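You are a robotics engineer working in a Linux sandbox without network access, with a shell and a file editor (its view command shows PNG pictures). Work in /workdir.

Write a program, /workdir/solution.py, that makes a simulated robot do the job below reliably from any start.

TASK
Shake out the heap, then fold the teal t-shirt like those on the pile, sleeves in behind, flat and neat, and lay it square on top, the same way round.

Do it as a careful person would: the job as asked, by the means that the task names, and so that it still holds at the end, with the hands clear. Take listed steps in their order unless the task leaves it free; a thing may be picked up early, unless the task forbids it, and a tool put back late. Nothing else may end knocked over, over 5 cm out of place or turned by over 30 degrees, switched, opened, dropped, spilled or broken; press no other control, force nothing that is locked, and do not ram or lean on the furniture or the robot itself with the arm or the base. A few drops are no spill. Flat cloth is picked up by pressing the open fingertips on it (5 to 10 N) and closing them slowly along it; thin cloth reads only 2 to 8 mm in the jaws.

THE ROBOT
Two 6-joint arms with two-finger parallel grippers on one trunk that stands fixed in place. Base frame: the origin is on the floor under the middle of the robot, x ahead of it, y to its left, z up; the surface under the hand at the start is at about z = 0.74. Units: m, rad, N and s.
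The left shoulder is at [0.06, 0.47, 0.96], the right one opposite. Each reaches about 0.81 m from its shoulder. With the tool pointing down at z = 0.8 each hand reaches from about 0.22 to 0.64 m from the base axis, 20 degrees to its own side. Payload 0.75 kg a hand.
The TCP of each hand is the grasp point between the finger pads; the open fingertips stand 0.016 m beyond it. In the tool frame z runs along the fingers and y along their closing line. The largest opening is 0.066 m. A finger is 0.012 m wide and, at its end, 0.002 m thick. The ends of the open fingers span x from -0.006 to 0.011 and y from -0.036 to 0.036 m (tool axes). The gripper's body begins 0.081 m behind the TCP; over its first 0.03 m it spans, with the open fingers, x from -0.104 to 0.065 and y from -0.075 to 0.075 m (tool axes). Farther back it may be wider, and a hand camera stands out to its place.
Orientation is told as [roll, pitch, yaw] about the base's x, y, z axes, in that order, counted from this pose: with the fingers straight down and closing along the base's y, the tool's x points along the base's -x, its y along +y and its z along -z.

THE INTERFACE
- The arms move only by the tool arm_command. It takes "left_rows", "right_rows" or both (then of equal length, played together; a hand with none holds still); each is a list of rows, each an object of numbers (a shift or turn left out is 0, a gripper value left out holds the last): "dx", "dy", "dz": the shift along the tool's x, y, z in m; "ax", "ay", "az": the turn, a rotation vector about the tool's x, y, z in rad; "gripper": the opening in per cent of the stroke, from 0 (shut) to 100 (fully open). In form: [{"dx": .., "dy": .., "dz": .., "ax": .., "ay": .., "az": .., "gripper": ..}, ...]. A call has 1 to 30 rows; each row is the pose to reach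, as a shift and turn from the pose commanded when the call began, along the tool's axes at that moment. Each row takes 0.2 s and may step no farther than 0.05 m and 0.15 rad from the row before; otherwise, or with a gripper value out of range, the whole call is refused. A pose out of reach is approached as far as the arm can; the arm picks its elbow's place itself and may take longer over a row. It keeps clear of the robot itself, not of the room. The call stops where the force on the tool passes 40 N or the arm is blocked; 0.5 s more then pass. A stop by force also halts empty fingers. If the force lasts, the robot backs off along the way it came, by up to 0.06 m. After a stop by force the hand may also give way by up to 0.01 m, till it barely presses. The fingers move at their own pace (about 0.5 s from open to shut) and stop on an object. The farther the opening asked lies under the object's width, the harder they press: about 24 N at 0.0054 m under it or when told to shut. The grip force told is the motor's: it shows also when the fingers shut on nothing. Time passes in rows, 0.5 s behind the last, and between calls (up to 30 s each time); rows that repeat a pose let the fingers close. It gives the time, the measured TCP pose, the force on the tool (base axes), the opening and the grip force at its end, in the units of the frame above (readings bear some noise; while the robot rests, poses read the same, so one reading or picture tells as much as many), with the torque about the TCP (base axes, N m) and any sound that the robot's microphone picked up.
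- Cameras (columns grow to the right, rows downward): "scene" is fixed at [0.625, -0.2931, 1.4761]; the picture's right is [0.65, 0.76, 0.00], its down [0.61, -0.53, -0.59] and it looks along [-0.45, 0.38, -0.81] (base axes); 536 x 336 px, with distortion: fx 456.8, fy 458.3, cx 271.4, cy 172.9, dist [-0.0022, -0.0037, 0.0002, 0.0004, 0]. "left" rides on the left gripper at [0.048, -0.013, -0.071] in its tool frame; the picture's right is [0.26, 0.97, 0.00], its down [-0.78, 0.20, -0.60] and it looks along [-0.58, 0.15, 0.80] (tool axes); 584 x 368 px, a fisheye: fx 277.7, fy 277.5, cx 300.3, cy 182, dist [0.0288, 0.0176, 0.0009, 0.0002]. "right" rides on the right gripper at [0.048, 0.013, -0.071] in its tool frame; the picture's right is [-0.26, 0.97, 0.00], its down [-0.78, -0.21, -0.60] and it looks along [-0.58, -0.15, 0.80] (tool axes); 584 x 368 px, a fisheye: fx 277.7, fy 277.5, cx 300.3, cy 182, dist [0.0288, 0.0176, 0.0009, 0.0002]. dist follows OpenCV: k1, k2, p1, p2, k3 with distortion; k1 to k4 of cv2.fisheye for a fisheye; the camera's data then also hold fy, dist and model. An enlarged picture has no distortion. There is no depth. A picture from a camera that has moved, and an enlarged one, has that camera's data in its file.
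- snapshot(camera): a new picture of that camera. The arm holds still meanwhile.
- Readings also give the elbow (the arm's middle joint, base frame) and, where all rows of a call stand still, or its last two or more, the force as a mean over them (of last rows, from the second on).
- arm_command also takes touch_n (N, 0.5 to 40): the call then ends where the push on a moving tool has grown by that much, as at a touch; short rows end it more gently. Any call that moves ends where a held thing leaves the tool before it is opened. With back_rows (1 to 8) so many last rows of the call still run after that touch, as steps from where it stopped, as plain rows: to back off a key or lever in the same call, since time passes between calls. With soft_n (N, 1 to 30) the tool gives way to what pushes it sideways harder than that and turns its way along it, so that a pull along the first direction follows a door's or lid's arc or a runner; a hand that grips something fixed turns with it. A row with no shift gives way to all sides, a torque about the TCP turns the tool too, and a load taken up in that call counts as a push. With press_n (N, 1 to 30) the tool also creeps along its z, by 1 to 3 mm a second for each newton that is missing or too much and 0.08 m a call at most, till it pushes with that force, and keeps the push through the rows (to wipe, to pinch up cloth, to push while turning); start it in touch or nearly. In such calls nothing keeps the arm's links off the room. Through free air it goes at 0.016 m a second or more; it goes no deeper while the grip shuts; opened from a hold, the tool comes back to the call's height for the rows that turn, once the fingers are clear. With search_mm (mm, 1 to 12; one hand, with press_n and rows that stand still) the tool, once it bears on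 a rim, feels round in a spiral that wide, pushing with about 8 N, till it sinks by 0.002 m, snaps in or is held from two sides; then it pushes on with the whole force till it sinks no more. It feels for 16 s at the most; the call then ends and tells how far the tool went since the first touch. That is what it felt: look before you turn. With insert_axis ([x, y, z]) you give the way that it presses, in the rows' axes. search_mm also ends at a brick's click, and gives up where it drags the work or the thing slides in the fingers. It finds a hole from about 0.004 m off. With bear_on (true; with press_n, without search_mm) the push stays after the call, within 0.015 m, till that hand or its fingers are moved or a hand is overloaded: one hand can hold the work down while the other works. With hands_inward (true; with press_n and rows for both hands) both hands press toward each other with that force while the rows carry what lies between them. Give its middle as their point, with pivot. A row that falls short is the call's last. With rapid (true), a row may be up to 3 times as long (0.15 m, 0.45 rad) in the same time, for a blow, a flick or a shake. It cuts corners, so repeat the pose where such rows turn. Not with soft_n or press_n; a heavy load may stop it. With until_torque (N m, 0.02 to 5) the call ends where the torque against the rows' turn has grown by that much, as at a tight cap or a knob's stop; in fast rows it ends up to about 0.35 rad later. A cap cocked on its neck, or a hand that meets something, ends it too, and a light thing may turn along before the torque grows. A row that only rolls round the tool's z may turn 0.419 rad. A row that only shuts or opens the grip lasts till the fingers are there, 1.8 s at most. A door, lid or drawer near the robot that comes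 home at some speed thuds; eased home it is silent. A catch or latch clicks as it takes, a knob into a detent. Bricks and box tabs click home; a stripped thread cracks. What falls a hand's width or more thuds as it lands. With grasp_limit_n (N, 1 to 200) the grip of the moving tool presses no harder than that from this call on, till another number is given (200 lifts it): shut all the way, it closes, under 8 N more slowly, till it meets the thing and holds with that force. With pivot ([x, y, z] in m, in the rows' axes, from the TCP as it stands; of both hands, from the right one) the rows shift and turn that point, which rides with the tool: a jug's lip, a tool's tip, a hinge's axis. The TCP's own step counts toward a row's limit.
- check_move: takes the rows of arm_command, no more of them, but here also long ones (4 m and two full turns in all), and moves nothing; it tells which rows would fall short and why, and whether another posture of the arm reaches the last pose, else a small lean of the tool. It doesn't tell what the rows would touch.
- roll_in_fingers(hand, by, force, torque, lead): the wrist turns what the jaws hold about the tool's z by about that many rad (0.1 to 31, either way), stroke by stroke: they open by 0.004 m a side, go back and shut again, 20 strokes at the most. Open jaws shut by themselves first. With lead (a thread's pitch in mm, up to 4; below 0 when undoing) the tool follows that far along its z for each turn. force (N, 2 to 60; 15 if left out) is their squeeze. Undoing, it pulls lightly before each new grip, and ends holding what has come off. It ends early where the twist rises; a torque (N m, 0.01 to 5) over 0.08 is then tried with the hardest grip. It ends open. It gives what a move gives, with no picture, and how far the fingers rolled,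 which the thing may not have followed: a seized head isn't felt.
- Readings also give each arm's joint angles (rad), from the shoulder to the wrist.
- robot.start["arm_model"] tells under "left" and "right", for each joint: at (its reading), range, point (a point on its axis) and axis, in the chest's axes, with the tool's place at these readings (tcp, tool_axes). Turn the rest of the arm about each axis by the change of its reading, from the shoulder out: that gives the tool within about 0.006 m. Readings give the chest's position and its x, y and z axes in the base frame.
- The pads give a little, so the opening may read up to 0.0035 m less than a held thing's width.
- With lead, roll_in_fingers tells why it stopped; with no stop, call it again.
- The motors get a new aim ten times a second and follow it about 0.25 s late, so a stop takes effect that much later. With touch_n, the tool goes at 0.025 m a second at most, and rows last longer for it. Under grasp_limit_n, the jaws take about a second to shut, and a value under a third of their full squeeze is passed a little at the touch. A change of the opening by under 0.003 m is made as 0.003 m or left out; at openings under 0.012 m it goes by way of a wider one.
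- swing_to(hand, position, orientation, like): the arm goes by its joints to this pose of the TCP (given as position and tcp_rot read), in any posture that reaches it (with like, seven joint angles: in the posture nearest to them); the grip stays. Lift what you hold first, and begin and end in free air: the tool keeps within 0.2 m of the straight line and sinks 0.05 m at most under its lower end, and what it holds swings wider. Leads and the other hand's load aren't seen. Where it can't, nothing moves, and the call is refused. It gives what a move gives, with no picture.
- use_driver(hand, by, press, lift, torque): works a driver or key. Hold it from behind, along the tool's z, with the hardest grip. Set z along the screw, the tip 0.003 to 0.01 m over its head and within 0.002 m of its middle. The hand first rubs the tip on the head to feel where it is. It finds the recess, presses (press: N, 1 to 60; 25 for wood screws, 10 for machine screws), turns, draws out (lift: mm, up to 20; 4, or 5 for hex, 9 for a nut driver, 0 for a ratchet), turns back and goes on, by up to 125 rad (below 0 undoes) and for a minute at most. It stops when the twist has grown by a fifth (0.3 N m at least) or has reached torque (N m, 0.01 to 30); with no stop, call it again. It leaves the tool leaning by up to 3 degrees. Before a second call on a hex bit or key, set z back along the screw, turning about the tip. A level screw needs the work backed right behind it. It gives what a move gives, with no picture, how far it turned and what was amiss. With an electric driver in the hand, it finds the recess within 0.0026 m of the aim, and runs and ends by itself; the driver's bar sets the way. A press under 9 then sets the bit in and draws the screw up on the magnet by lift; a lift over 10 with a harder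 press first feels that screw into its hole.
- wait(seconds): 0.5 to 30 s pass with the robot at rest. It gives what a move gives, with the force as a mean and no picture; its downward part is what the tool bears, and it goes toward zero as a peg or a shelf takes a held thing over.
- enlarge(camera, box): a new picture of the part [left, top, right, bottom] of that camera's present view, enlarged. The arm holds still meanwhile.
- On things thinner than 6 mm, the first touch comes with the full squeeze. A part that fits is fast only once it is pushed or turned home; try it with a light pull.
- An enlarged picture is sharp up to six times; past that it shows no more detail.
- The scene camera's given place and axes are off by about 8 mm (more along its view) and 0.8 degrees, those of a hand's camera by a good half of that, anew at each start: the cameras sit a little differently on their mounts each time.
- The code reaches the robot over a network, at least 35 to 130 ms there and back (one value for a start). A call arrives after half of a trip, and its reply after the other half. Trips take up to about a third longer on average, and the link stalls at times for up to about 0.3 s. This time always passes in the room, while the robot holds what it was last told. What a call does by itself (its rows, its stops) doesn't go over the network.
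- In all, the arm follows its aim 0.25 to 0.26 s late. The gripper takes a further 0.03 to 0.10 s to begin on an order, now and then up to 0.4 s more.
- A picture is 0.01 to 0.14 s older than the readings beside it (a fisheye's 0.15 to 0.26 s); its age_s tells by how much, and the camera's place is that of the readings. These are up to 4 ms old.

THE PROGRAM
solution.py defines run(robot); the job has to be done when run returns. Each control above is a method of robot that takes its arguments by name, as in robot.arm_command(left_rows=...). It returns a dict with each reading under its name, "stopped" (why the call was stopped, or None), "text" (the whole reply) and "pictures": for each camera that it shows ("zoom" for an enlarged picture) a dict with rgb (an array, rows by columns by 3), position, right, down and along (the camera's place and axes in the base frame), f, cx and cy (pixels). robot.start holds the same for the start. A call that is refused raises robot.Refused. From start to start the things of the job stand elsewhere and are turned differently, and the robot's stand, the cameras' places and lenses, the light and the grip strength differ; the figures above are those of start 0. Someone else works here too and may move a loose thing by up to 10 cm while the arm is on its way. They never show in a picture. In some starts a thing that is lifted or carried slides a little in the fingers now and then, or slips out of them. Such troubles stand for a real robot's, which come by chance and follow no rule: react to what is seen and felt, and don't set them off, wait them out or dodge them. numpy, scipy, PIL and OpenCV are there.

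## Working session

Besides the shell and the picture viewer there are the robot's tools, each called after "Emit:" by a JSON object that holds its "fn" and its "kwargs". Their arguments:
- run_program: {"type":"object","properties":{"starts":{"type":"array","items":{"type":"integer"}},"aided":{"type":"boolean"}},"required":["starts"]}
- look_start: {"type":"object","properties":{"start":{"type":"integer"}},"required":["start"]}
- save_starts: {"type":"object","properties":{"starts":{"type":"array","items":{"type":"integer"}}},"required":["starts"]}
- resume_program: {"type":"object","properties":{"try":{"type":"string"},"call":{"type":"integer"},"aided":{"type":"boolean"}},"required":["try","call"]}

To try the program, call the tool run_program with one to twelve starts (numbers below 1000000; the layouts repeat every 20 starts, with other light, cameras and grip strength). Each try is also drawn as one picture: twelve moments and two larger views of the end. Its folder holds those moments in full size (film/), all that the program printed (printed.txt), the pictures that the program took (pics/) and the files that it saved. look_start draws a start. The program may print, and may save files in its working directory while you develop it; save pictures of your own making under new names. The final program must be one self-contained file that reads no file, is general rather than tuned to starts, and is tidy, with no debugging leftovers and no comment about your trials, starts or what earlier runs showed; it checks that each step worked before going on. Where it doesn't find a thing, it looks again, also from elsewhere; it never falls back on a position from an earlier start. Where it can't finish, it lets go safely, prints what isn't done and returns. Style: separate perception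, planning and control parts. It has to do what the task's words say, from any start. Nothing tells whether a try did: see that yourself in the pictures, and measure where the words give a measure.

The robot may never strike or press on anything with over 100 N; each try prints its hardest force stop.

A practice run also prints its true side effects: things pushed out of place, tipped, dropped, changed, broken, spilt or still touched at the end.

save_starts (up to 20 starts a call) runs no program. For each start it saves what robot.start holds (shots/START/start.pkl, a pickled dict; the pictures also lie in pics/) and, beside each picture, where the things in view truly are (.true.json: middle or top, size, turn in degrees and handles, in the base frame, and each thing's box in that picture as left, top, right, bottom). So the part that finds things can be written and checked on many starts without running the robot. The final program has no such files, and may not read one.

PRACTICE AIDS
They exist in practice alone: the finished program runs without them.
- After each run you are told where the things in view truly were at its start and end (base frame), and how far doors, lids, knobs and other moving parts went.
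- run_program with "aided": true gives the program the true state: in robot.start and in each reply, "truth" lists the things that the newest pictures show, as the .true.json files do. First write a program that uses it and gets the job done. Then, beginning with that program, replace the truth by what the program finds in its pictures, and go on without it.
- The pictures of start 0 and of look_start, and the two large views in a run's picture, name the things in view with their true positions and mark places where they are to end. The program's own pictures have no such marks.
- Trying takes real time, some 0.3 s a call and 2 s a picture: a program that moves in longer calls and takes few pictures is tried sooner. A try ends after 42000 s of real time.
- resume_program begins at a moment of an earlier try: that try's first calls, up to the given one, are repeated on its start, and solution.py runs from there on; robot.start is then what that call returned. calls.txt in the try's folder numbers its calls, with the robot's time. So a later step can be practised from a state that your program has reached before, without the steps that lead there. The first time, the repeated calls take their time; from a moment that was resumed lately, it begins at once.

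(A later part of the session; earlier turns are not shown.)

View /workdir/m.png

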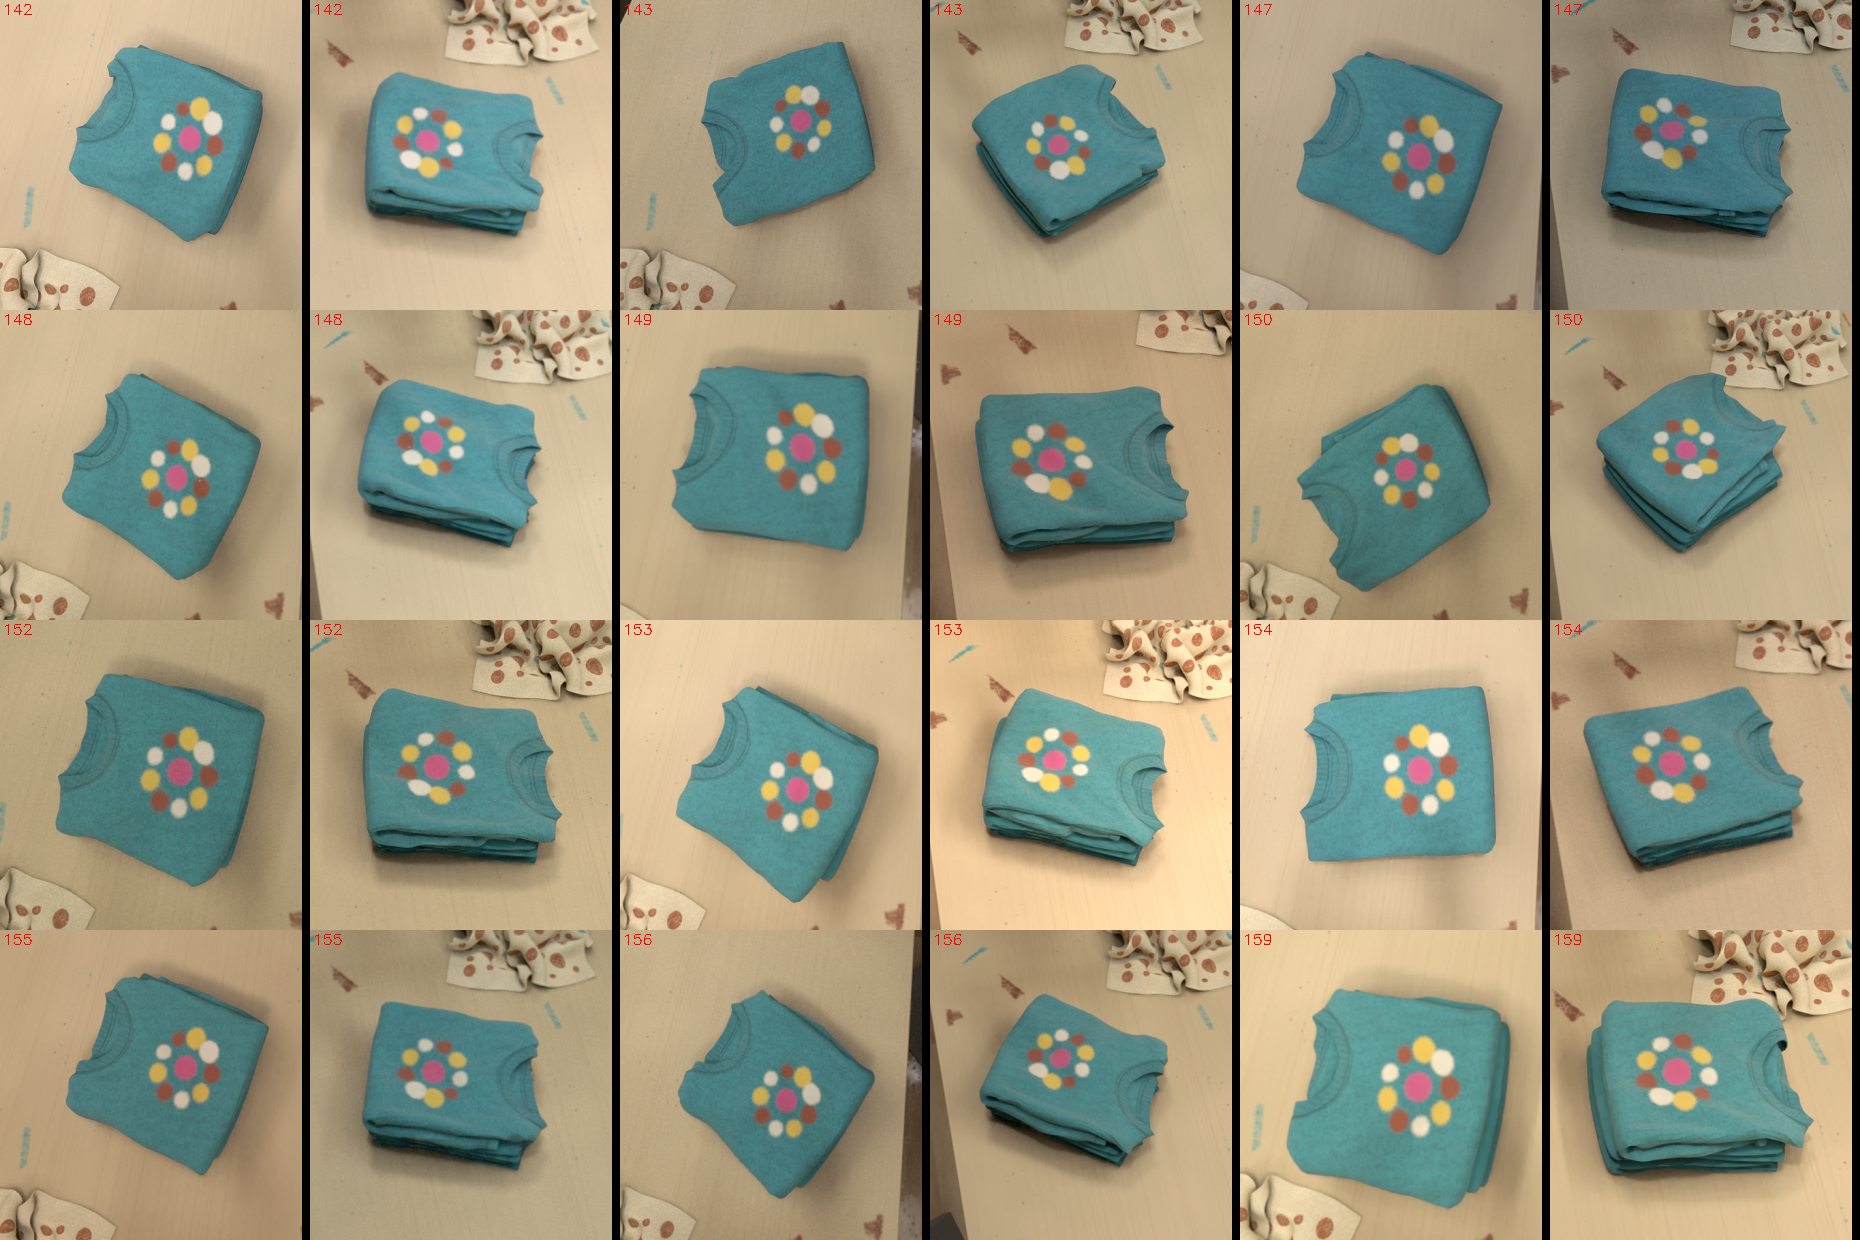

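```bash
cd /workdir && ls runs | tail -30 && ls runs/062_*159* | head -50 && cat runs/062_*159*/printed.txt | tail -20 && wc -l src/*.py solution.py && cat dev/ends.py
```

```text
060_start112
060_start119
060_start93
060_start94
060_start96
060_start97
061_start120
061_start121
061_start122
061_start123
061_start124
061_start125
061_start126
061_start130
061_start131
061_start137
061_start138
061_start139
062_start142
062_start143
062_start147
062_start148
062_start149
062_start150
062_start152
062_start153
062_start154
062_start155
062_start156
062_start159
calls.txt
film
film.png
pics
printed.txt
solution.py
The shirt lies folded on the pile.
   164 src/10_kin.py
   224 src/15_vision.py
   418 src/20_shirt.py
   515 src/30_plan.py
   221 src/40_control.py
   328 src/45_hands.py
   207 src/50_job.py
  2077 solution.py
  4154 total
import sys,glob,cv2,numpy as np
T=[]
for d in sorted(glob.glob(f'/workdir/runs/{sys.argv[1]}_start*')):
    Z=sorted(glob.glob(d+'/pics/*_zoom.png'),key=lambda f:int(f.split('/')[-1].split('_')[0]))[-2:]
    for f in Z:
        im=cv2.imread(f); h,w=im.shape[:2]; im=im[int(h*.12):int(h*.9),int(w*.12):int(w*.88)]; k=310/max(im.shape[:2]); im=cv2.resize(im,None,fx=k,fy=k,interpolation=cv2.INTER_AREA)
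        o=np.zeros((310,310,3),np.uint8); o[:im.shape[0],:im.shape[1]]=(255*(im/255.)**0.75)[:310,:310]; cv2.putText(o,d.split('start')[-1],(2,14),0,0.5,(0,0,255)); T.append(o)
T+=[T[0]*0]*(-len(T)%6)
cv2.imwrite('/workdir/m.png',np.vstack([np.hstack(T[i:i+6]) for i in range(0,len(T),6)]))
```

```bash
cd /workdir && cat src/10_kin.py src/15_vision.py
```

```text
"""Shakes out the teal t-shirt, folds it like those on the pile and lays it on top of them.

The hands hang, stretch and shake the shirt till it lies face down, roll its sides and sleeves onto
its back, fold it in half and carry it over. A pile that both hands can't reach is slid nearer for
that, and then back. The hand cameras check each stage; a shirt that isn't neat is folded anew.
"""

import contextlib
import itertools

import cv2
import numpy as np
from scipy import ndimage
from scipy.optimize import least_squares
from scipy.spatial.transform import Rotation

TABLE_Z = 0.74
HANDS = ("left", "right")


class Trouble(Exception):
    """A step did not work out."""


# ======================================================================================
# Geometry and kinematics
# ======================================================================================

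TOOL_DOWN = np.diag([-1.0, 1.0, -1.0])
TIP = 0.016  # the fingertips stand this far beyond the TCP
UP = np.array([0.0, 0.0, 1.0])


def unit(v):
    v = np.asarray(v, float)
    return v / max(np.linalg.norm(v), 1e-12)


def heading(v):
    return float(np.arctan2(v[1], v[0]))


def direction(angle):
    return np.array([np.cos(angle), np.sin(angle)])


def normal(v):
    """The plane vector v turned a quarter turn to the left."""
    return np.array([-v[1], v[0]])


def wrap(angle, period=2 * np.pi):
    return (angle + period / 2) % period - period / 2


def above(xy, height):
    return np.array([xy[0], xy[1], TABLE_Z + height])


def rot_y(a):
    c, s = np.cos(a), np.sin(a)
    return np.array([[c, 0, s], [0, 1, 0], [-s, 0, c]])


def rot_z(a):
    c, s = np.cos(a), np.sin(a)
    return np.array([[c, -s, 0], [s, c, 0], [0, 0, 1]])


def rot_about(vector):
    return cv2.Rodrigues(np.asarray(vector, float))[0]


def rot_vector(matrix):
    return Rotation.from_matrix(matrix).as_rotvec()


def tool_axes(yaw, lean=0.0):
    """Fingers down, leaning toward the heading yaw, closing level and across it."""
    return rot_z(yaw) @ rot_y(-lean) @ TOOL_DOWN


class Linkage:
    """Kinematics of one arm. A pose is the place of the fingertips and the tool axes."""

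    UPPER, CRANK, FOREARM, HAND = 0.3, 0.06, 0.3, 0.1997 + TIP
    JOINTS = [0, 1, 3, 4, 5, 6]  # the readings that belong to real joints
    LOW = np.array([-2.9, -1.7, 0.5, -2.6, 0.12, -2.95])
    HIGH = np.array([2.9, 1.19, 3.0, 2.6, 2.08, 2.95])

    def __init__(self, hand):
        self.sense = -1.0 if hand == "left" else 1.0
        self.shoulder = np.array([0.06, -0.47 * self.sense, 0.96])

    def frames(self, q):
        """Elbow, wrist, fingertips and tool axes at the joint angles q."""
        upper = rot_z(self.sense * q[0]) @ rot_y(q[1])
        elbow = self.shoulder + upper @ [self.CRANK, 0, self.UPPER]
        fore = upper @ rot_y(q[2])
        wrist = elbow + fore[:, 2] * self.FOREARM
        axes = fore @ rot_z(self.sense * q[3]) @ rot_y(q[4]) @ rot_z(self.sense * q[5])
        return elbow, wrist, wrist + axes[:, 2] * self.HAND, axes

    def forward(self, q):
        return self.frames(q)[2:]

    def inverse(self, position, axes):
        w = position - axes[:, 2] * self.HAND - self.shoulder
        upper, crank = np.hypot(self.UPPER, self.CRANK), np.arctan2(self.CRANK, self.UPPER)
        cosine = (w @ w - upper ** 2 - self.FOREARM ** 2) / (2 * upper * self.FOREARM)
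        bend = np.arccos(np.clip(cosine, -1, 1))
        rise = np.arctan2(np.hypot(w[0], w[1]), w[2]) - np.arctan2(
            self.FOREARM * np.sin(bend), upper + self.FOREARM * np.cos(bend))
        yaw = heading(w)
        m = (rot_z(yaw) @ rot_y(rise + bend)).T @ axes
        return np.array([self.sense * yaw, rise - crank, bend + crank,
                         self.sense * np.arctan2(m[1, 2], m[0, 2]),
                         np.arccos(np.clip(m[2, 2], -1, 1)),
                         self.sense * np.arctan2(m[2, 1], -m[2, 0])])

    def reaches(self, position, axes):
        q = self.inverse(position, axes)
        return bool(np.all(q > self.LOW) and np.all(q < self.HIGH))

    def ease(self, position, axes):
        """The pose drawn in, and its tool leaned away from the shoulder, just as far as the arm needs."""
        height, way = max(position[2] - TABLE_Z, 0.0), position[:2] - self.shoulder[:2]
        beyond = max(np.linalg.norm(way) - np.interp(height, [0.0, 0.065, 0.2], [0.727, 0.768, 0.785]), 0.0)
        position = position - np.append(beyond * unit(way), 0.0)
        tip, least_bend = above(position, height), np.interp(height, [0.1, 0.3], [0.62, 0.85])
        outward = unit(tip - self.shoulder)
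        turn = unit(np.cross(axes[:, 2], outward)) * np.arccos(np.clip(axes[:, 2] @ outward, -1, 1))

        def strain(share):
            q = self.inverse(tip, rot_about(turn * share) @ axes)
            return max(least_bend - q[2], q[1] - self.HIGH[1] + 0.015, q[4] - self.HIGH[4])

        if strain(0.0) <= 0:
            return position, axes
        strains = {share: strain(share) for share in np.arange(0.0, 0.95, 0.06)}
        allowed = max(min(strains.values()) + 0.006, 0.0)
        low, high = 0.0, next(share for share, value in strains.items() if value <= allowed)
        for _ in range(8):
            middle = (low + high) / 2
            low, high = (middle, high) if strain(middle) > allowed else (low, middle)
        return position, rot_about(turn * high) @ axes

    def give(self, point):
        """How far the fingertips at this point of the table yield to each newton from below."""
        return 0.0042 * float(np.sum((point - self.shoulder[:2]) ** 2))

    def sag(self, q):
        """How far the soft shoulder and elbow yield to the weight of the arm."""
        elbow, wrist, tip, _ = self.frames(q)
        outward = np.append(direction(self.sense * q[0]), 0)
        levers = np.array([(self.shoulder + elbow) / 2, (elbow + wrist) / 2,
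                           wrist + 0.417 * (tip - wrist)]) @ outward
        weights = np.array([7.8, 5.9, 7.4])
        at_shoulder = weights @ (levers - self.shoulder @ outward)
        at_elbow = weights[1:] @ (levers[1:] - elbow @ outward)
        return np.array([0, 0.0034 * at_shoulder, 0.0022 * at_elbow, 0, 0, 0])


LINKAGE = {hand: Linkage(hand) for hand in HANDS}


# ======================================================================================
# Perception: cameras and their calibration
# ======================================================================================

class Grid:
    """A plan of the table as a picture: rows run toward the robot, columns to its right."""

    def __init__(self, x_range, y_range, step):
        self.corner, self.step = np.array([x_range[1], y_range[1]]), step
        rows, columns = (np.arange(round((b - a) / step)) for a, b in (x_range, y_range))
        self.xy = (self.corner - step * np.stack(np.meshgrid(rows, columns, indexing="ij"), -1))
        self.shape = self.xy.shape[:2]

    def cells(self, xy):
        return (self.corner - np.asarray(xy)) / self.step

    def points(self, cells):
        return self.corner - np.asarray(cells) * self.step

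    def sample(self, values, xy, order=1):
        cells = np.moveaxis(self.cells(xy), -1, 0)
        return ndimage.map_coordinates(values, cells, order=order, mode="nearest")

    def fill(self, polygon):
        mask = np.zeros(self.shape, np.uint8)
        cv2.fillPoly(mask, [np.round(self.cells(polygon)[:, ::-1] * 16).astype(np.int32)], 1, shift=4)
        return mask > 0

    def outline(self, mask):
        contours = cv2.findContours(mask.astype(np.uint8), cv2.RETR_EXTERNAL, cv2.CHAIN_APPROX_NONE)[0]
        return self.points(max(contours, key=cv2.contourArea)[:, 0, ::-1])

    def disc(self, radius):
        size = 2 * max(1, round(radius / self.step)) + 1
        return cv2.getStructuringElement(cv2.MORPH_ELLIPSE, (size, size))

    def morph(self, mask, operation, radius):
        return cv2.morphologyEx(mask.astype(np.uint8), operation, self.disc(radius)) > 0

    def area(self, mask):
        return float(np.sum(mask)) * self.step ** 2


class View:
    """A picture of a hand camera with the place it was taken from."""

    def __init__(self, hand, joints, picture):
        self.hand, self.joints, self.rgb = hand, joints, np.array(picture["rgb"], np.uint8)
        self.focal = np.array([picture["f"], picture.get("fy", picture["f"])])
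        self.centre = np.array([picture["cx"], picture["cy"]])
        self.fisheye = picture.get("model") == "fisheye"
        self.distortion = np.array(picture["dist"][:4]) if self.fisheye else None
        u, _, v = np.linalg.svd(np.stack([picture[k] for k in ("right", "down", "along")], 1))
        self.position, self.axes = np.array(picture["position"]), u @ v
        tip, tool = LINKAGE[hand].forward(joints)
        self.in_tool = tool.T @ (self.position - tip), tool.T @ self.axes
        self.clear = np.ones(self.rgb.shape[:2], np.uint8)  # 0 where the fingers hide the room

    def place(self, offsets, mount):
        tip, tool = LINKAGE[self.hand].forward(self.joints + offsets)
        self.position = tip + tool @ (self.in_tool[0] + mount[3:])
        self.axes = tool @ rot_about(mount[:3]) @ self.in_tool[1]

    def spread(self, angle):
        return 1 + angle ** 2 * np.polyval(self.distortion[::-1], angle ** 2)

    def project(self, points):
        local = ((points - self.position) @ self.axes).astype(np.float32)
        off_axis = np.hypot(local[..., 0], local[..., 1]) + 1e-9
        angle = np.minimum(np.arctan2(off_axis, local[..., 2]), 1.45)
        radius = angle * self.spread(angle) if self.fisheye else np.tan(angle)
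        return (local[..., :2] * (radius / off_axis)[..., None] * self.focal + self.centre).astype(np.float32)

    def rays(self, pixels):
        """Directions of the pixels in the camera's own axes."""
        flat = (np.asarray(pixels, float) - self.centre) / self.focal
        radius = np.linalg.norm(flat, axis=-1) + 1e-12
        angle = np.arctan(radius)
        for _ in range(8 if self.fisheye else 0):
            angle = radius / self.spread(angle)
        return np.concatenate([flat * (np.sin(angle) / radius)[..., None], np.cos(angle)[..., None]], -1)

    def box_around(self, points):
        """The part of the picture that shows the points: left, top, right, bottom."""
        pixels, size = self.project(points), self.rgb.shape[1::-1]
        return [int(v) for corner in (pixels.min(0), pixels.max(0)) for v in np.clip(corner, 0, size)]

    def share_clear(self, other):
        """Takes over what the fingers hide from another picture taken at the same place."""
        pixels = np.dstack(np.meshgrid(*map(np.arange, self.rgb.shape[1::-1])))
        there = other.project(self.position + self.rays(pixels) @ self.axes.T)
        self.clear = cv2.remap(other.clear, there, None, cv2.INTER_NEAREST)
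        self.clear[[0, 1, -2, -1]] = self.clear[:, [0, 1, -2, -1]] = 0

    def plan(self, grid, height):
        """The picture laid on a level above the table: its colours and detail (pixels a metre)."""
        points = np.dstack([grid.xy, np.full(grid.shape, TABLE_Z + height)])
        pixels = self.project(points)
        seen = cv2.remap(self.clear, pixels, None, cv2.INTER_NEAREST)
        sight = points - self.position
        detail = seen * self.focal[0] * -sight[..., 2] / np.sum(sight ** 2, -1)
        return cv2.remap(self.rgb, pixels, None, cv2.INTER_CUBIC), detail.astype(np.float32)


def clear_of_fingers(views):
    """The pixels that the open fingers leave free: those that are bright in many of the views."""
    brightness = np.percentile([view.rgb.max(-1) for view in views], 70, axis=0)
    bright = (brightness > 0.5 * np.percentile(brightness, 85)).astype(np.uint8)
    bright = cv2.morphologyEx(bright, cv2.MORPH_OPEN, np.ones((5, 5), np.uint8))
    labels = ndimage.label(bright)[0]
    largest = labels == np.argmax(np.bincount(labels[labels > 0]))
    return cv2.erode(ndimage.binary_fill_holes(largest).astype(np.uint8), np.ones((7, 7), np.uint8),
                     borderValue=0)


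class Texture:
    """The fine markings of the table and of what lies on it, as one view shows them from above."""

    GRID = Grid((0.2, 1.1), (-0.7, 0.7), 0.002)
    HALF = 10  # half the side of a patch, in cells

    def __init__(self, view):
        self.view = view
        colours, detail = view.plan(self.GRID, 0.0)
        seen = (detail > 150).astype(np.float32)
        shades = np.log(colours.astype(np.float32) + 12)
        mean = cv2.GaussianBlur(shades * seen[..., None], (0, 0), 6) / (
            cv2.GaussianBlur(seen, (0, 0), 6)[..., None] + 1e-3)
        self.relief = ((cv2.GaussianBlur(shades, (0, 0), 1.2) - mean) * seen[..., None]).astype(np.float16)
        side = 2 * self.HALF + 1
        self.inside = cv2.erode(seen.astype(np.uint8), np.ones((side, side), np.uint8), borderValue=0)
        grey = self.relief.astype(np.float32).sum(-1)
        strengths = np.sort(cv2.cornerEigenValsAndVecs(grey, 9, 3)[..., :2], -1)
        distinct = (strengths[..., 0] > 0.12 * strengths[..., 1]) & (strengths[..., 0] > 1e-4)
        marks = cv2.goodFeaturesToTrack(grey, 70, 5e-4, 12, blockSize=9,
                                        mask=self.inside * distinct.astype(np.uint8))
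        self.marks = [] if marks is None else marks[:, 0].astype(int)
        wood = is_wood(colours).astype(np.float32)
        self.on_wood = cv2.blur(wood, (side, side)) > 0.7

    def ray(self, cell):
        return self.view.rays(self.view.project(above(self.GRID.points(cell), 0.0)))

    def matches(self, other, reach):
        """For marks found again in the other view: both rays, and whether the mark is on the table."""
        half, found = self.HALF, []
        for x, y in self.marks:
            left, top = max(0, x - reach - half), max(0, y - reach - half)
            window = np.s_[top:y + reach + half + 1, left:x + reach + half + 1]
            inside = other.inside[window][half:-half, half:-half]
            if not inside.any():
                continue
            patch = self.relief[y - half:y + half + 1, x - half:x + half + 1]
            score = inside * cv2.matchTemplate(other.relief[window].astype(np.float32),
                                               patch.astype(np.float32), cv2.TM_CCOEFF_NORMED)
            _, best, _, (i, j) = cv2.minMaxLoc(score)
            if best < 0.75 or min(i, j) < 1 or inside[j - 1:j + 2, i - 1:i + 2].sum() < 9:
                continue
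            fine = [(c - a) / (2 * (2 * b - a - c) + 1e-6)
                    for a, b, c in (score[j - 1:j + 2, i], score[j, i - 1:i + 2])]
            score[max(0, j - 5):j + 6, max(0, i - 5):i + 6] = 0
            if score.max() < best - 0.1:
                cell = [top + half + j + fine[0], left + half + i + fine[1]]
                found.append([*self.ray([y, x]), *other.ray(cell), self.on_wood[y, x]])
        return found


def common_marks(views, reach):
    """Rows of two view numbers, the rays of one mark in both, and whether it is on the table."""
    textures = [Texture(view) for view in views]
    return np.array([[i, j, *match] for j, b in enumerate(textures) for i, a in enumerate(textures[:j])
                     for match in a.matches(b, reach)])


def calibrate(views):
    """Joint offsets and camera mount of each arm that make the views agree, and the share that do."""
    spread = np.tile([0.012, 0.012, 0.012, 0.04, 0.025, 0.04] + [0.005] * 3 + [0.004] * 3, 2)

    def split(values):
        return {hand: (part[:6], part[6:]) for hand, part in zip(HANDS, values.reshape(2, 12))}

    def disagreement(values):
        errors = split(values)
        for view in views:
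            view.place(*errors[view.hand])
        positions = np.array([view.position for view in views])
        axes = np.array([view.axes for view in views])
        spots, slopes, ranges = [], [], []
        for index, rays in ((pairs[:, 0], matches[:, :3]), (pairs[:, 1], matches[:, 3:6])):
            sight = np.einsum("nij,nj->ni", axes[index], rays)
            length = (TABLE_Z - positions[index, 2]) / sight[:, 2]
            spots.append(positions[index, :2] + sight[:, :2] * length[:, None])
            slopes.append(sight[:, :2] / sight[:, 2:])
            ranges.append(-length / sight[:, 2])
        gap = (spots[0] - spots[1]) * (2 * views[0].focal[0] / (ranges[0] + ranges[1]))[:, None]
        parallax = slopes[0] - slopes[1]
        parallax /= np.linalg.norm(parallax, axis=1, keepdims=True) + 1e-9
        return np.array([gap[:, 0] * parallax[:, 1] - gap[:, 1] * parallax[:, 0],
                         np.sum(gap * parallax, 1) * matches[:, 6]])

    values = np.zeros(24)
    for reach, tolerances in ((45, (12, 6, 3, 2)), (14, (2, 1, 0.7))):
        found = common_marks(views, reach)
        if len(found) < 40:
            return split(values), 0.0
        pairs, matches = found[:, :2].astype(int), found[:, 2:]
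        for tolerance in np.repeat(tolerances, 3):
            weights = 1 / np.sqrt(tolerance ** 2 + np.sum(disagreement(values) ** 2, 0))
            values = least_squares(lambda v: np.append(disagreement(v) * weights, v / spread),
                                   values, x_scale=spread, max_nfev=3).x
        agreeing = np.mean(np.hypot(*disagreement(values)) < 2)
    return split(values), float(agreeing)


def is_teal(rgb):
    red, green, blue = np.moveaxis(rgb.astype(np.float32), -1, 0)
    return np.minimum(green, 1.15 * blue) > 1.25 * red + 3


def is_wood(rgb):
    red, green, blue = np.moveaxis(rgb.astype(np.float32), -1, 0)
    return (red > 1.22 * blue) & (green > 0.68 * red) & (red > 0.92 * green) & (red > 50)
```

```bash
cd /workdir && cat src/20_shirt.py
```

```text
# ======================================================================================
# Perception: the pile and the shirt
# ======================================================================================

TABLE = Grid((0.15, 0.95), (-0.68, 0.56), 0.002)
SIDES = (1, -1)  # left and right of a heading


class Frame:
    """A place on the table with a heading. Its coordinates run ahead and to the left."""

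    def __init__(self, origin, angle):
        self.origin, self.angle = np.array(origin, float), float(wrap(angle))
        self.axes = np.array([direction(angle), normal(direction(angle))])

    def world(self, local):
        return self.origin + np.asarray(local, float) @ self.axes

    def local(self, world):
        return (np.asarray(world, float) - self.origin) @ self.axes.T


class Block(Frame):
    """A folded shirt or a pile of them, heading the way of its collar."""

    def __init__(self, origin, angle, length, width, height=0.0):
        super().__init__(origin, angle)
        self.length, self.width, self.height = length, width, height

    def corners(self, margin=0.0):
        half = np.array([self.length, self.width]) / 2 + margin
        return self.world(half * [[1, 1], [1, -1], [-1, -1], [-1, 1]])

    def placed(self, origin, turn=0.0):
        return Block(origin, self.angle + turn, self.length, self.width, self.height)

    def clearance(self, points):
        """How far the points lie outside the edges; negative inside."""
        beyond = np.abs(self.local(points)) - np.array([self.length, self.width]) / 2
        return np.linalg.norm(np.maximum(beyond, 0), axis=-1) + np.minimum(beyond.max(-1), 0)


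def resample(polyline, step):
    run = np.append(0, np.cumsum(np.linalg.norm(np.diff(polyline, axis=0), axis=1)))
    return np.stack([np.interp(np.arange(0, run[-1], step), run, column) for column in polyline.T], 1)


def teal_cells(views, grid, height):
    """The cells that are teal in every view that sees them, on a level above the table."""
    teal, seen = np.ones(grid.shape, bool), np.zeros(grid.shape, bool)
    for view in views:
        colours, detail = view.plan(grid, height)
        teal &= is_teal(cv2.GaussianBlur(colours, (0, 0), 1)) | (detail <= 0)
        seen |= detail > 0
    return teal & seen


def regions(grid, cells, smallest=0.008):
    """The connected regions of some size, with their holes filled, the largest first."""
    solid = grid.morph(ndimage.binary_fill_holes(grid.morph(cells, cv2.MORPH_CLOSE, 0.002)), cv2.MORPH_OPEN, 0.005)
    labels, count = ndimage.label(solid)
    found = [labels == label for label in range(1, count + 1)]
    return sorted((region for region in found if grid.area(region) > smallest), key=lambda r: -r.sum())


class Cloth:
    """A region of teal cloth with its outline, which runs anticlockwise, and its print."""

    STEP = 0.002

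    def __init__(self, grid, region, teal):
        self.grid, self.region = grid, region
        self.area, self.centre = grid.area(region), grid.xy[region].mean(0)
        rough = ndimage.gaussian_filter1d(grid.outline(region), 0.002 / grid.step, axis=0, mode="wrap")
        if cv2.contourArea(rough.astype(np.float32), oriented=True) < 0:
            rough = rough[::-1]
        self.outline = resample(np.vstack([rough, rough[:1]]), self.STEP)
        self.depth = grid.step * (ndimage.distance_transform_edt(region) - ndimage.distance_transform_edt(~region))
        self.printed = grid.xy[grid.morph(~teal & (self.depth > 0.006), cv2.MORPH_OPEN, 0.003)]
        self.print_area = len(self.printed) * grid.step ** 2

    def extreme(self, way):
        return self.outline[np.argmax(self.outline @ way)]

    def farthest_from(self, point):
        return self.outline[np.argmax(np.linalg.norm(self.outline - point, axis=1))]

    def edge_grip(self, point, inside=0.013, onward=0.0):
        """A place to pinch just inside the outline, so far on from where it passes nearest to the point."""
        index = np.argmin(np.linalg.norm(self.outline - point, axis=1)) + round(onward / self.STEP)
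        return self.inset(self.outline[index % len(self.outline)], inside)

    def fit(self, pattern, start):
        """The frame near the start in which the pattern follows the outline best."""
        values = least_squares(lambda v: self.gaps(Frame(v[:2], v[2]), pattern), [*start.origin, start.angle],
                               loss="cauchy", f_scale=0.008, x_scale=[1, 1, 5], max_nfev=25).x
        return Frame(values[:2], values[2])

    def gaps(self, frame, points):
        return self.grid.sample(self.depth, frame.world(points))

    def tips(self):
        """The corners that stand out of the outline, the sharpest first."""
        disc = self.grid.disc(0.035).astype(np.float32)
        cover = cv2.filter2D(self.region.astype(np.float32), -1, disc / disc.sum(), borderType=cv2.BORDER_CONSTANT)
        share = self.grid.sample(cover, self.outline)
        found = np.flatnonzero((share == ndimage.minimum_filter1d(share, 41, mode="wrap")) & (share < 0.44))
        return self.outline[found[np.argsort(share[found])]]

    def covers(self, polygon):
        """The share of the polygon that lies under the cloth."""
        within = self.grid.area(self.region & self.grid.fill(polygon))
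        return within / cv2.contourArea(polygon.astype(np.float32))

    def inset(self, point, distance):
        """The point moved from the outline into the cloth around it."""
        cells = self.grid.xy[self.region]
        near = cells[np.linalg.norm(cells - point, axis=1) < 0.04]
        return point + distance * unit(near.mean(0) - point)

    def as_block(self, collar_way):
        """The rectangle that the outline follows, heading as near to collar_way as it can."""
        centre, _, degrees = cv2.minAreaRect(self.outline.astype(np.float32) * 1000)
        angle = heading(collar_way) + wrap(np.radians(degrees) - heading(collar_way), np.pi / 2)
        start = [*np.array(centre) / 1000, angle, *np.ptp(Frame((0, 0), angle).local(self.outline), axis=0)]
        fit = least_squares(lambda v: Block(v[:2], *v[2:]).clearance(self.outline), start,
                            loss="cauchy", f_scale=0.005).x
        peaks = Frame(fit[:2], fit[2]).local(self.outline)[:, 0].max() - fit[3] / 2
        return Block(fit[:2] + direction(fit[2]) * peaks / 2, fit[2], fit[3] + peaks, fit[4])

    def edges(self, frame, start, end):
        """How far to the left of the frame's axis its two edges lie between two places along it."""
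        ahead, left = frame.local(self.grid.xy[self.region]).T
        slices = [left[np.abs(ahead - place) < 0.003] for place in np.linspace(start, end, 5)]
        slices = [part for part in slices if len(part)] or [np.zeros(1)]
        return {side: side * float(np.median([np.max(side * part) for part in slices])) for side in SIDES}


def height_of(views, point):
    """The height above the table at which two views agree on the markings about the point."""
    grid = Grid(point[0] + np.array([-0.05, 0.05]), point[1] + np.array([-0.05, 0.05]), 0.002)
    heights = np.arange(0.0, 0.13, 0.002)
    return float(heights[np.argmax([
        cv2.matchTemplate(*(view.plan(grid, height)[0] for view in views[:2]), cv2.TM_CCOEFF_NORMED)[0, 0]
        for height in heights])])


def find_pile(views, known=None):
    """The pile of folded shirts where it lies free, else None; with known, the one like it."""
    teal = teal_cells(views, TABLE, 0.03)
    found = []
    for region in regions(TABLE, teal, 0.02):
        cloth = Cloth(TABLE, region, teal)
        if cloth.print_area < 0.0008:
            continue
        pile = cloth.as_block(cloth.centre - cloth.printed.mean(0))
        misfit = np.percentile(np.abs(pile.clearance(cloth.outline)), 70)
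        if known is None and misfit < 0.01:
            pile.height = height_of(views, cloth.printed.mean(0))
            found.append((misfit, pile))
        elif misfit < 0.01 and max(abs(pile.length - known.length), abs(pile.width - known.width)) < 0.035:
            moved = known.placed(pile.origin, pile.angle - known.angle)
            found.append((np.linalg.norm(moved.origin - known.origin), moved))
    score, pile = min(found, key=lambda item: item[0], default=(np.inf, None))
    return pile if score < 0.15 else None


def find_cloth(views, grid, height, pile=None):
    """The largest region of teal cloth, beside the pile if that is given, or None."""
    teal = teal_cells(views, grid, height)
    found = regions(grid, teal & ~grid.fill(pile.corners(0.015)) if pile else teal)
    return Cloth(grid, found[0], teal) if found else None


# The flat shirt, from the middle between the collar's peaks: ahead is where the collar points.
NECKLINE = np.array([[-0.008, 0.0], [-0.007, 0.025], [-0.003, 0.044], [0.0, 0.052], [-0.016, 0.064]])
SHOULDER = np.array([[-0.016, 0.064], [-0.046, 0.132]])
ARMHOLE = np.array([[-0.052, 0.132], [-0.085, 0.128], [-0.122, 0.131], [-0.157, 0.142]])
BACK_COLLAR = np.array([[-0.022, 0.0], [-0.021, 0.025], [-0.017, 0.045]])
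FRONT_COLLAR = np.array([[-0.062, 0.0], [-0.058, 0.022], [-0.047, 0.042], [-0.03, 0.055]])
SIDE = np.array([[-0.22, 0.158], [-0.42, 0.155]])
HEM = np.array([[-0.43, 0.0], [-0.43, 0.135]])
CUFF = np.array([[-0.113, 0.234], [-0.191, 0.181]])
SLEEVE = np.vstack([[-0.075, 0.175], CUFF, [-0.175, 0.165]])
CHEST = np.array([-0.16, 0.0])
PRINT_AREA = 0.0049


def on_side(part, side):
    return np.asarray(part) * [1, side]


def both_sides(part, step):
    return np.vstack([resample(on_side(part, side), step) for side in SIDES])


class Stitching:
    """How much each spot of the cloth looks like a seam, for each way that it may run."""

    WAYS = 12

    def __init__(self, views, cloth, height=0.005):
        self.grid = cloth.grid
        inner = (cloth.depth > 0.003).astype(np.float32)
        rows, columns = self.grid.step * np.mgrid[-22:23, -22:23]
        strength = np.zeros((self.WAYS, *self.grid.shape), np.float32)
        for view in views:
            colours, detail = view.plan(self.grid, height)
            valid = inner * cv2.erode((is_teal(colours) & (detail > 0)).astype(np.uint8), np.ones((5, 5), np.uint8))
            if valid.sum() < 1000:
                continue
            shade = np.log(colours[..., 1:].sum(-1, dtype=np.float32) + 8)
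            mean = cv2.GaussianBlur(shade * valid, (0, 0), 2.5) / (cv2.GaussianBlur(valid, (0, 0), 2.5) + 1e-3)
            relief = np.clip(shade - mean, -0.05, 0.05) * valid
            waves = []
            for way in map(direction, np.arange(self.WAYS) * np.pi / self.WAYS):
                along, across = rows * way[0] + columns * way[1], columns * way[0] - rows * way[1]
                kernel = np.exp(-(along / 0.011) ** 2 - (across / 0.006) ** 2 + 2j * np.pi * across / 0.0055)
                waves.append(np.hypot(*(cv2.filter2D(relief, -1, part) for part in (kernel.real, kernel.imag))))
            strength = np.maximum(strength, waves / np.median(np.array(waves)[:, valid > 0]))
        self.seam = np.array([cv2.dilate(np.clip((s - 3) / 3, 0, 1), self.grid.disc(0.005)) for s in strength])

    def along(self, curves):
        """The share of each curve (its points along the last axis but one) that follows a seam."""
        steps = np.gradient(curves, axis=-2)
        ways = np.round(np.arctan2(steps[..., 1], steps[..., 0]) * self.WAYS / np.pi).astype(int) % self.WAYS
        cells = np.clip(np.round(self.grid.cells(curves)).astype(int), 0, np.array(self.grid.shape) - 1)
        return self.seam[ways, cells[..., 0], cells[..., 1]].mean(-1)


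def fit_pattern(pattern, pieces):
    """Lays the pattern on each piece: a function that carries other points along, turns, misfits."""
    model, data = pattern @ [1, 1j], pieces @ [1, 1j]
    middle, middles = model.mean(), data.mean(1, keepdims=True)
    turns = np.exp(1j * np.angle((data - middles) @ np.conj(model - middle)))[:, None]

    def carry(points):
        moved = middles + turns * (points @ [1, 1j] - middle)
        return np.stack([moved.real, moved.imag], -1)

    return carry, np.angle(turns[:, 0]), np.sqrt(np.mean(np.sum((carry(pattern) - pieces) ** 2, -1), 1))


class Yoke(Frame):
    """The stretch of the outline that looks most like the collar between both shoulders."""

    def __init__(self, cloth, stitching):
        outline, count = cloth.outline, len(cloth.outline)
        half = resample(np.vstack([NECKLINE, SHOULDER[1:]]), cloth.STEP)

        def fit(indices):
            pattern = half[np.abs(indices)] * np.stack([np.ones(len(indices)), np.sign(indices)], 1)
            return fit_pattern(pattern, outline[(np.arange(count)[:, None] + indices) % count])

        carry, angles, misfit = fit(np.arange(-40, 41))
        back, front = (np.mean([stitching.along(carry(resample(on_side(collar, side), 0.004))) for side in SIDES], 0)
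                       for collar in (BACK_COLLAR, FRONT_COLLAR))
        terms = {"neck": np.clip(1.5 - misfit / 0.004, -1, 1), "collar": np.maximum(back, front)}
        for side in SIDES:
            carry_side, side_angles, side_misfit = fit(side * np.arange(34, len(half)))
            armhole = resample(on_side(ARMHOLE, side), 0.004)
            terms["armhole", side] = np.max([stitching.along(carry_side(armhole + [0, shift] + np.outer(
                armhole[:, 0] - armhole[0, 0], [0, slant]))) for shift in (-0.016, -0.008, 0, 0.008)
                for slant in (-0.3, -0.15, 0, 0.15, 0.3)], 0)
            terms["shoulder", side] = -np.clip((wrap(side_angles - angles) / 0.7) ** 2
                                               + (side_misfit / 0.008) ** 2, 0, 0.7)
        scores = sum(terms.values())
        best = int(np.argmax(scores))
        super().__init__(carry(np.zeros((1, 2)))[best, 0], angles[best])
        self.score, self.terms = float(scores[best]), {name: values[best] for name, values in terms.items()}
        self.front_collar, self.back_collar = front[best], back[best]
        self.shoulders = [cloth.edge_grip(outline[(best + side * 68) % count]) for side in SIDES]


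class Flat(Frame):
    """The flat shirt's pattern laid over the cloth, and how well each of its edges is met."""

    PARTS = {"shoulders": np.vstack([NECKLINE, SHOULDER[1:]]), "sides": SIDE, "hem": HEM}

    def __init__(self, cloth, stitching, headings):
        parts = {name: both_sides(part, 0.01) for name, part in self.PARTS.items()}
        pattern = np.vstack(list(parts.values()))

        def seams(frame):
            return np.mean([max(stitching.along(frame.world(resample(on_side(ARMHOLE, side), 0.004) + [0, shift]))
                                for shift in (-0.016, -0.008, 0, 0.008, 0.016)) for side in SIDES])

        fits = [cloth.fit(pattern, Frame(cloth.centre + 0.21 * direction(angle), angle)) for angle in headings]
        best = max(fits, key=lambda f: np.mean(1 / (1 + (cloth.gaps(f, pattern) / 0.01) ** 2)) + 0.3 * seams(f))
        super().__init__(best.origin, best.angle)
        self.met = {name: float(np.mean(np.abs(cloth.gaps(best, points)) < 0.015)) for name, points in parts.items()}
        self.seams = float(seams(best))
        corners = [cloth.extreme(self.axes.T @ [-1, side]) for side in SIDES]
        self.hem_width = float(np.linalg.norm(corners[0] - corners[1]))
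        self.hem = [corner + self.axes.T @ [0.012, -0.015 * side] for corner, side in zip(corners, SIDES)]
        self.shoulders = [cloth.edge_grip(self.world([-0.04, 0.124 * side])) for side in SIDES]


def find_hem(cloth, stitching):
    """The two corners with a straight, stitched edge of the hem's length between them, or None."""
    def likeness(corners):
        line, across = np.linspace(*corners, 50)[5:-5], normal(unit(corners[1] - corners[0]))
        straight = np.mean(np.abs(cloth.grid.sample(cloth.depth, line)) < 0.02)
        stitched = max(stitching.along(line + shift * across) for shift in np.arange(-0.018, 0.019, 0.004))
        return straight + stitched - ((np.linalg.norm(corners[1] - corners[0]) - 0.3) / 0.08) ** 2

    best = max(itertools.combinations(cloth.tips(), 2), key=likeness, default=None)
    return [cloth.edge_grip(corner, 0.016) for corner in best] if best and likeness(best) > 0.55 else None


def follow_side(cloth, frame, side):
    """The flat shirt's frame as its unfolded side now shows it."""
    return cloth.fit(np.vstack([resample(on_side(part, side), 0.01) for part in Flat.PARTS.values()]), frame)


def follow_collar(cloth, frame):
    """The flat shirt's frame, turned about the hem to where the peaks of the collar now lie."""
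    pattern = both_sides(NECKLINE, 0.004)
    fits = [cloth.fit(pattern, Frame(frame.world([0, shift]), frame.angle)) for shift in np.linspace(-0.03, 0.03, 7)]
    ahead, left = min(fits, key=lambda fit: np.abs(cloth.gaps(fit, pattern)).mean()).local(cloth.outline).T
    neck = np.mean([cloth.outline[np.argmax(np.where(np.abs(left - 0.052 * side) < 0.018, ahead, -1))]
                    for side in SIDES], 0)
    if np.linalg.norm(neck - frame.origin) > 0.06:
        raise Trouble("the shirt has shifted")
    return Frame(neck, heading(neck - frame.world(HEM[0])))


class Shirt:
    """What one look tells of the unfolded shirt; laid_to is where its collar was laid to point, if it was."""

    def __init__(self, views, cloth, laid_to=None):
        stitching = Stitching(views, cloth)
        as_laid = laid_to is not None and cloth.area > 0.092
        self.cloth, self.yoke, self.hem_corners = cloth, Yoke(cloth, stitching), find_hem(cloth, stitching)
        self.flat = Flat(cloth, stitching, [laid_to] if as_laid else np.arange(12) * np.pi / 6)
        self.lies_flat = as_laid or (cloth.area > 0.105 and self.flat.met["sides"] > 0.7 and self.flat.seams > 0.3)
        self.shows_hem = self.lies_flat and 0.19 < self.flat.hem_width < 0.33
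        self.shows_yoke = cloth.area > 0.055 and self.yoke.score > 1.75
        self.frame = self.flat if self.lies_flat else self.yoke
        on_chest = np.sum(np.linalg.norm(cloth.printed - self.frame.world(CHEST), axis=1) < 0.07)
        self.face_up = on_chest * cloth.grid.step ** 2 > 0.0012 or (
            not self.lies_flat and self.yoke.front_collar > self.yoke.back_collar)

    def hem_is_straight(self):
        met = self.flat.met
        return self.shows_hem and self.flat.hem_width > 0.255 and min(met["hem"], met["sides"]) > 0.85

    def is_smooth(self, edges=0.85, shoulders=0.7):
        """Whether it lies face down with its collar out, its edges in place and no sleeve on its back."""
        met, yoke = self.flat.met, self.yoke
        flipped = any(self.sleeve_out(side) < 0.03 and yoke.terms["armhole", side] < 0.4 for side in SIDES)
        return (self.shows_hem and not self.face_up and self.flat.hem_width > 0.245 and not flipped
                and self.shows_yoke and np.linalg.norm(yoke.origin - self.flat.origin) < 0.035
                and min(met["sides"], met["hem"]) > edges and met["shoulders"] > shoulders)

    def sleeve_out(self, side):
        """The share of the sleeve's place that it fills."""
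        return self.cloth.covers(self.flat.world(on_side(SLEEVE, side)))


def creased_area(view, cloth, height):
    """How much of the cloth, away from its edges, lies in the narrow shadows of creases."""
    grid, colours = cloth.grid, view.plan(cloth.grid, height)[0]
    plain, well_inside = (grid.morph(is_teal(colours), cv2.MORPH_ERODE, margin) for margin in (0.004, 0.006))
    shade = plain * cv2.GaussianBlur(np.log(colours[..., 1:].sum(-1, dtype=np.float32) + 8), (0, 0), 1.5)
    shadow = cv2.morphologyEx(shade, cv2.MORPH_BLACKHAT, grid.disc(0.008))
    return grid.area(well_inside & (cloth.depth > 0.014) & (shadow > 0.15))


def showing_print(view, cloth, height):
    """The share of the print that the view shows; a pleat hides some of it."""
    printed = ~teal_cells([view], cloth.grid, height) & (cloth.depth > 0.012)
    return cloth.grid.area(cloth.grid.morph(printed, cv2.MORPH_OPEN, 0.002)) / PRINT_AREA


class Packet(Block):
    """The folded shirt as it shows from above, its edges at the given height."""

    def __init__(self, views, cloth, collar_way, height):
        block = cloth.as_block(collar_way)
        super().__init__(block.origin, block.angle, block.length, block.width, height)
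        self.cloth = cloth
        self.fill = cloth.area / (self.length * self.width)
        self.creases = np.mean([creased_area(view, cloth, height) for view in views])
        self.print_share = min(showing_print(view, cloth, height) for view in views)
        self.widest = float(np.ptp(self.local(cloth.outline)[:, 1]))
        self.sticks_out = float(self.clearance(cloth.outline).max())
        ahead, left = self.local(cloth.printed.mean(0)) if cloth.print_area > 0.001 else (np.inf, np.inf)
        self.over_print, self.print_offset = self.length / 2 - ahead, abs(left)
        collar = resample(np.vstack([on_side(FRONT_COLLAR, -1)[:0:-1], FRONT_COLLAR]), 0.004)
        places = np.mgrid[-0.008:0.029:0.004, -0.04:0.041:0.004].reshape(2, -1).T + [self.length / 2, 0]
        stitching = Stitching(views, cloth, height - 0.008)
        seams = np.max([stitching.along(self.world(collar * scale + places[:, None]))
                        for scale in itertools.product((1.0, 0.8), (1.0, 0.85))], 0)
        self.collar = float(seams.max())
        self.collar_offset = abs(places[seams > self.collar - 0.03, 1].mean())

    def overhang(self, pile):
        """How far its edges lie from those of the pile, at the most."""
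        return float(np.abs(pile.local(self.corners()) - pile.local(pile.corners(0.003))).max())

    def is_smooth(self, slack):
        return self.creases < 0.00025 + 0.03 * slack

    def faults(self, pile, slack, stacked=False):
        """How it differs from the shirts of the pile by more than is neat; slack widens each limit."""
        longer, wider = self.length - pile.length - 0.008, self.width - pile.width - 0.006
        found = {
            "it is not of the pile's size": max(abs(longer), abs(wider)) > 0.017 + slack / 2,
            "it is not smooth": not self.is_smooth(slack) or (stacked and self.print_share < 0.82),
            "it is not square": self.fill < 0.92 - 4 * slack,
            "a part of it sticks out": self.sticks_out > 0.012 + slack / 2 or self.widest > pile.width + 0.029 + slack,
            "its collar does not show on top": self.collar < 0.33 - 10 * slack or self.over_print < 0.12 - slack,
            "its front is off the middle": max(self.collar_offset, self.print_offset) > 0.018 + slack,
            "it does not lie square on the pile": stacked and self.overhang(pile) > 0.018 + slack}
        return [fault for fault, holds in found.items() if holds]
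```

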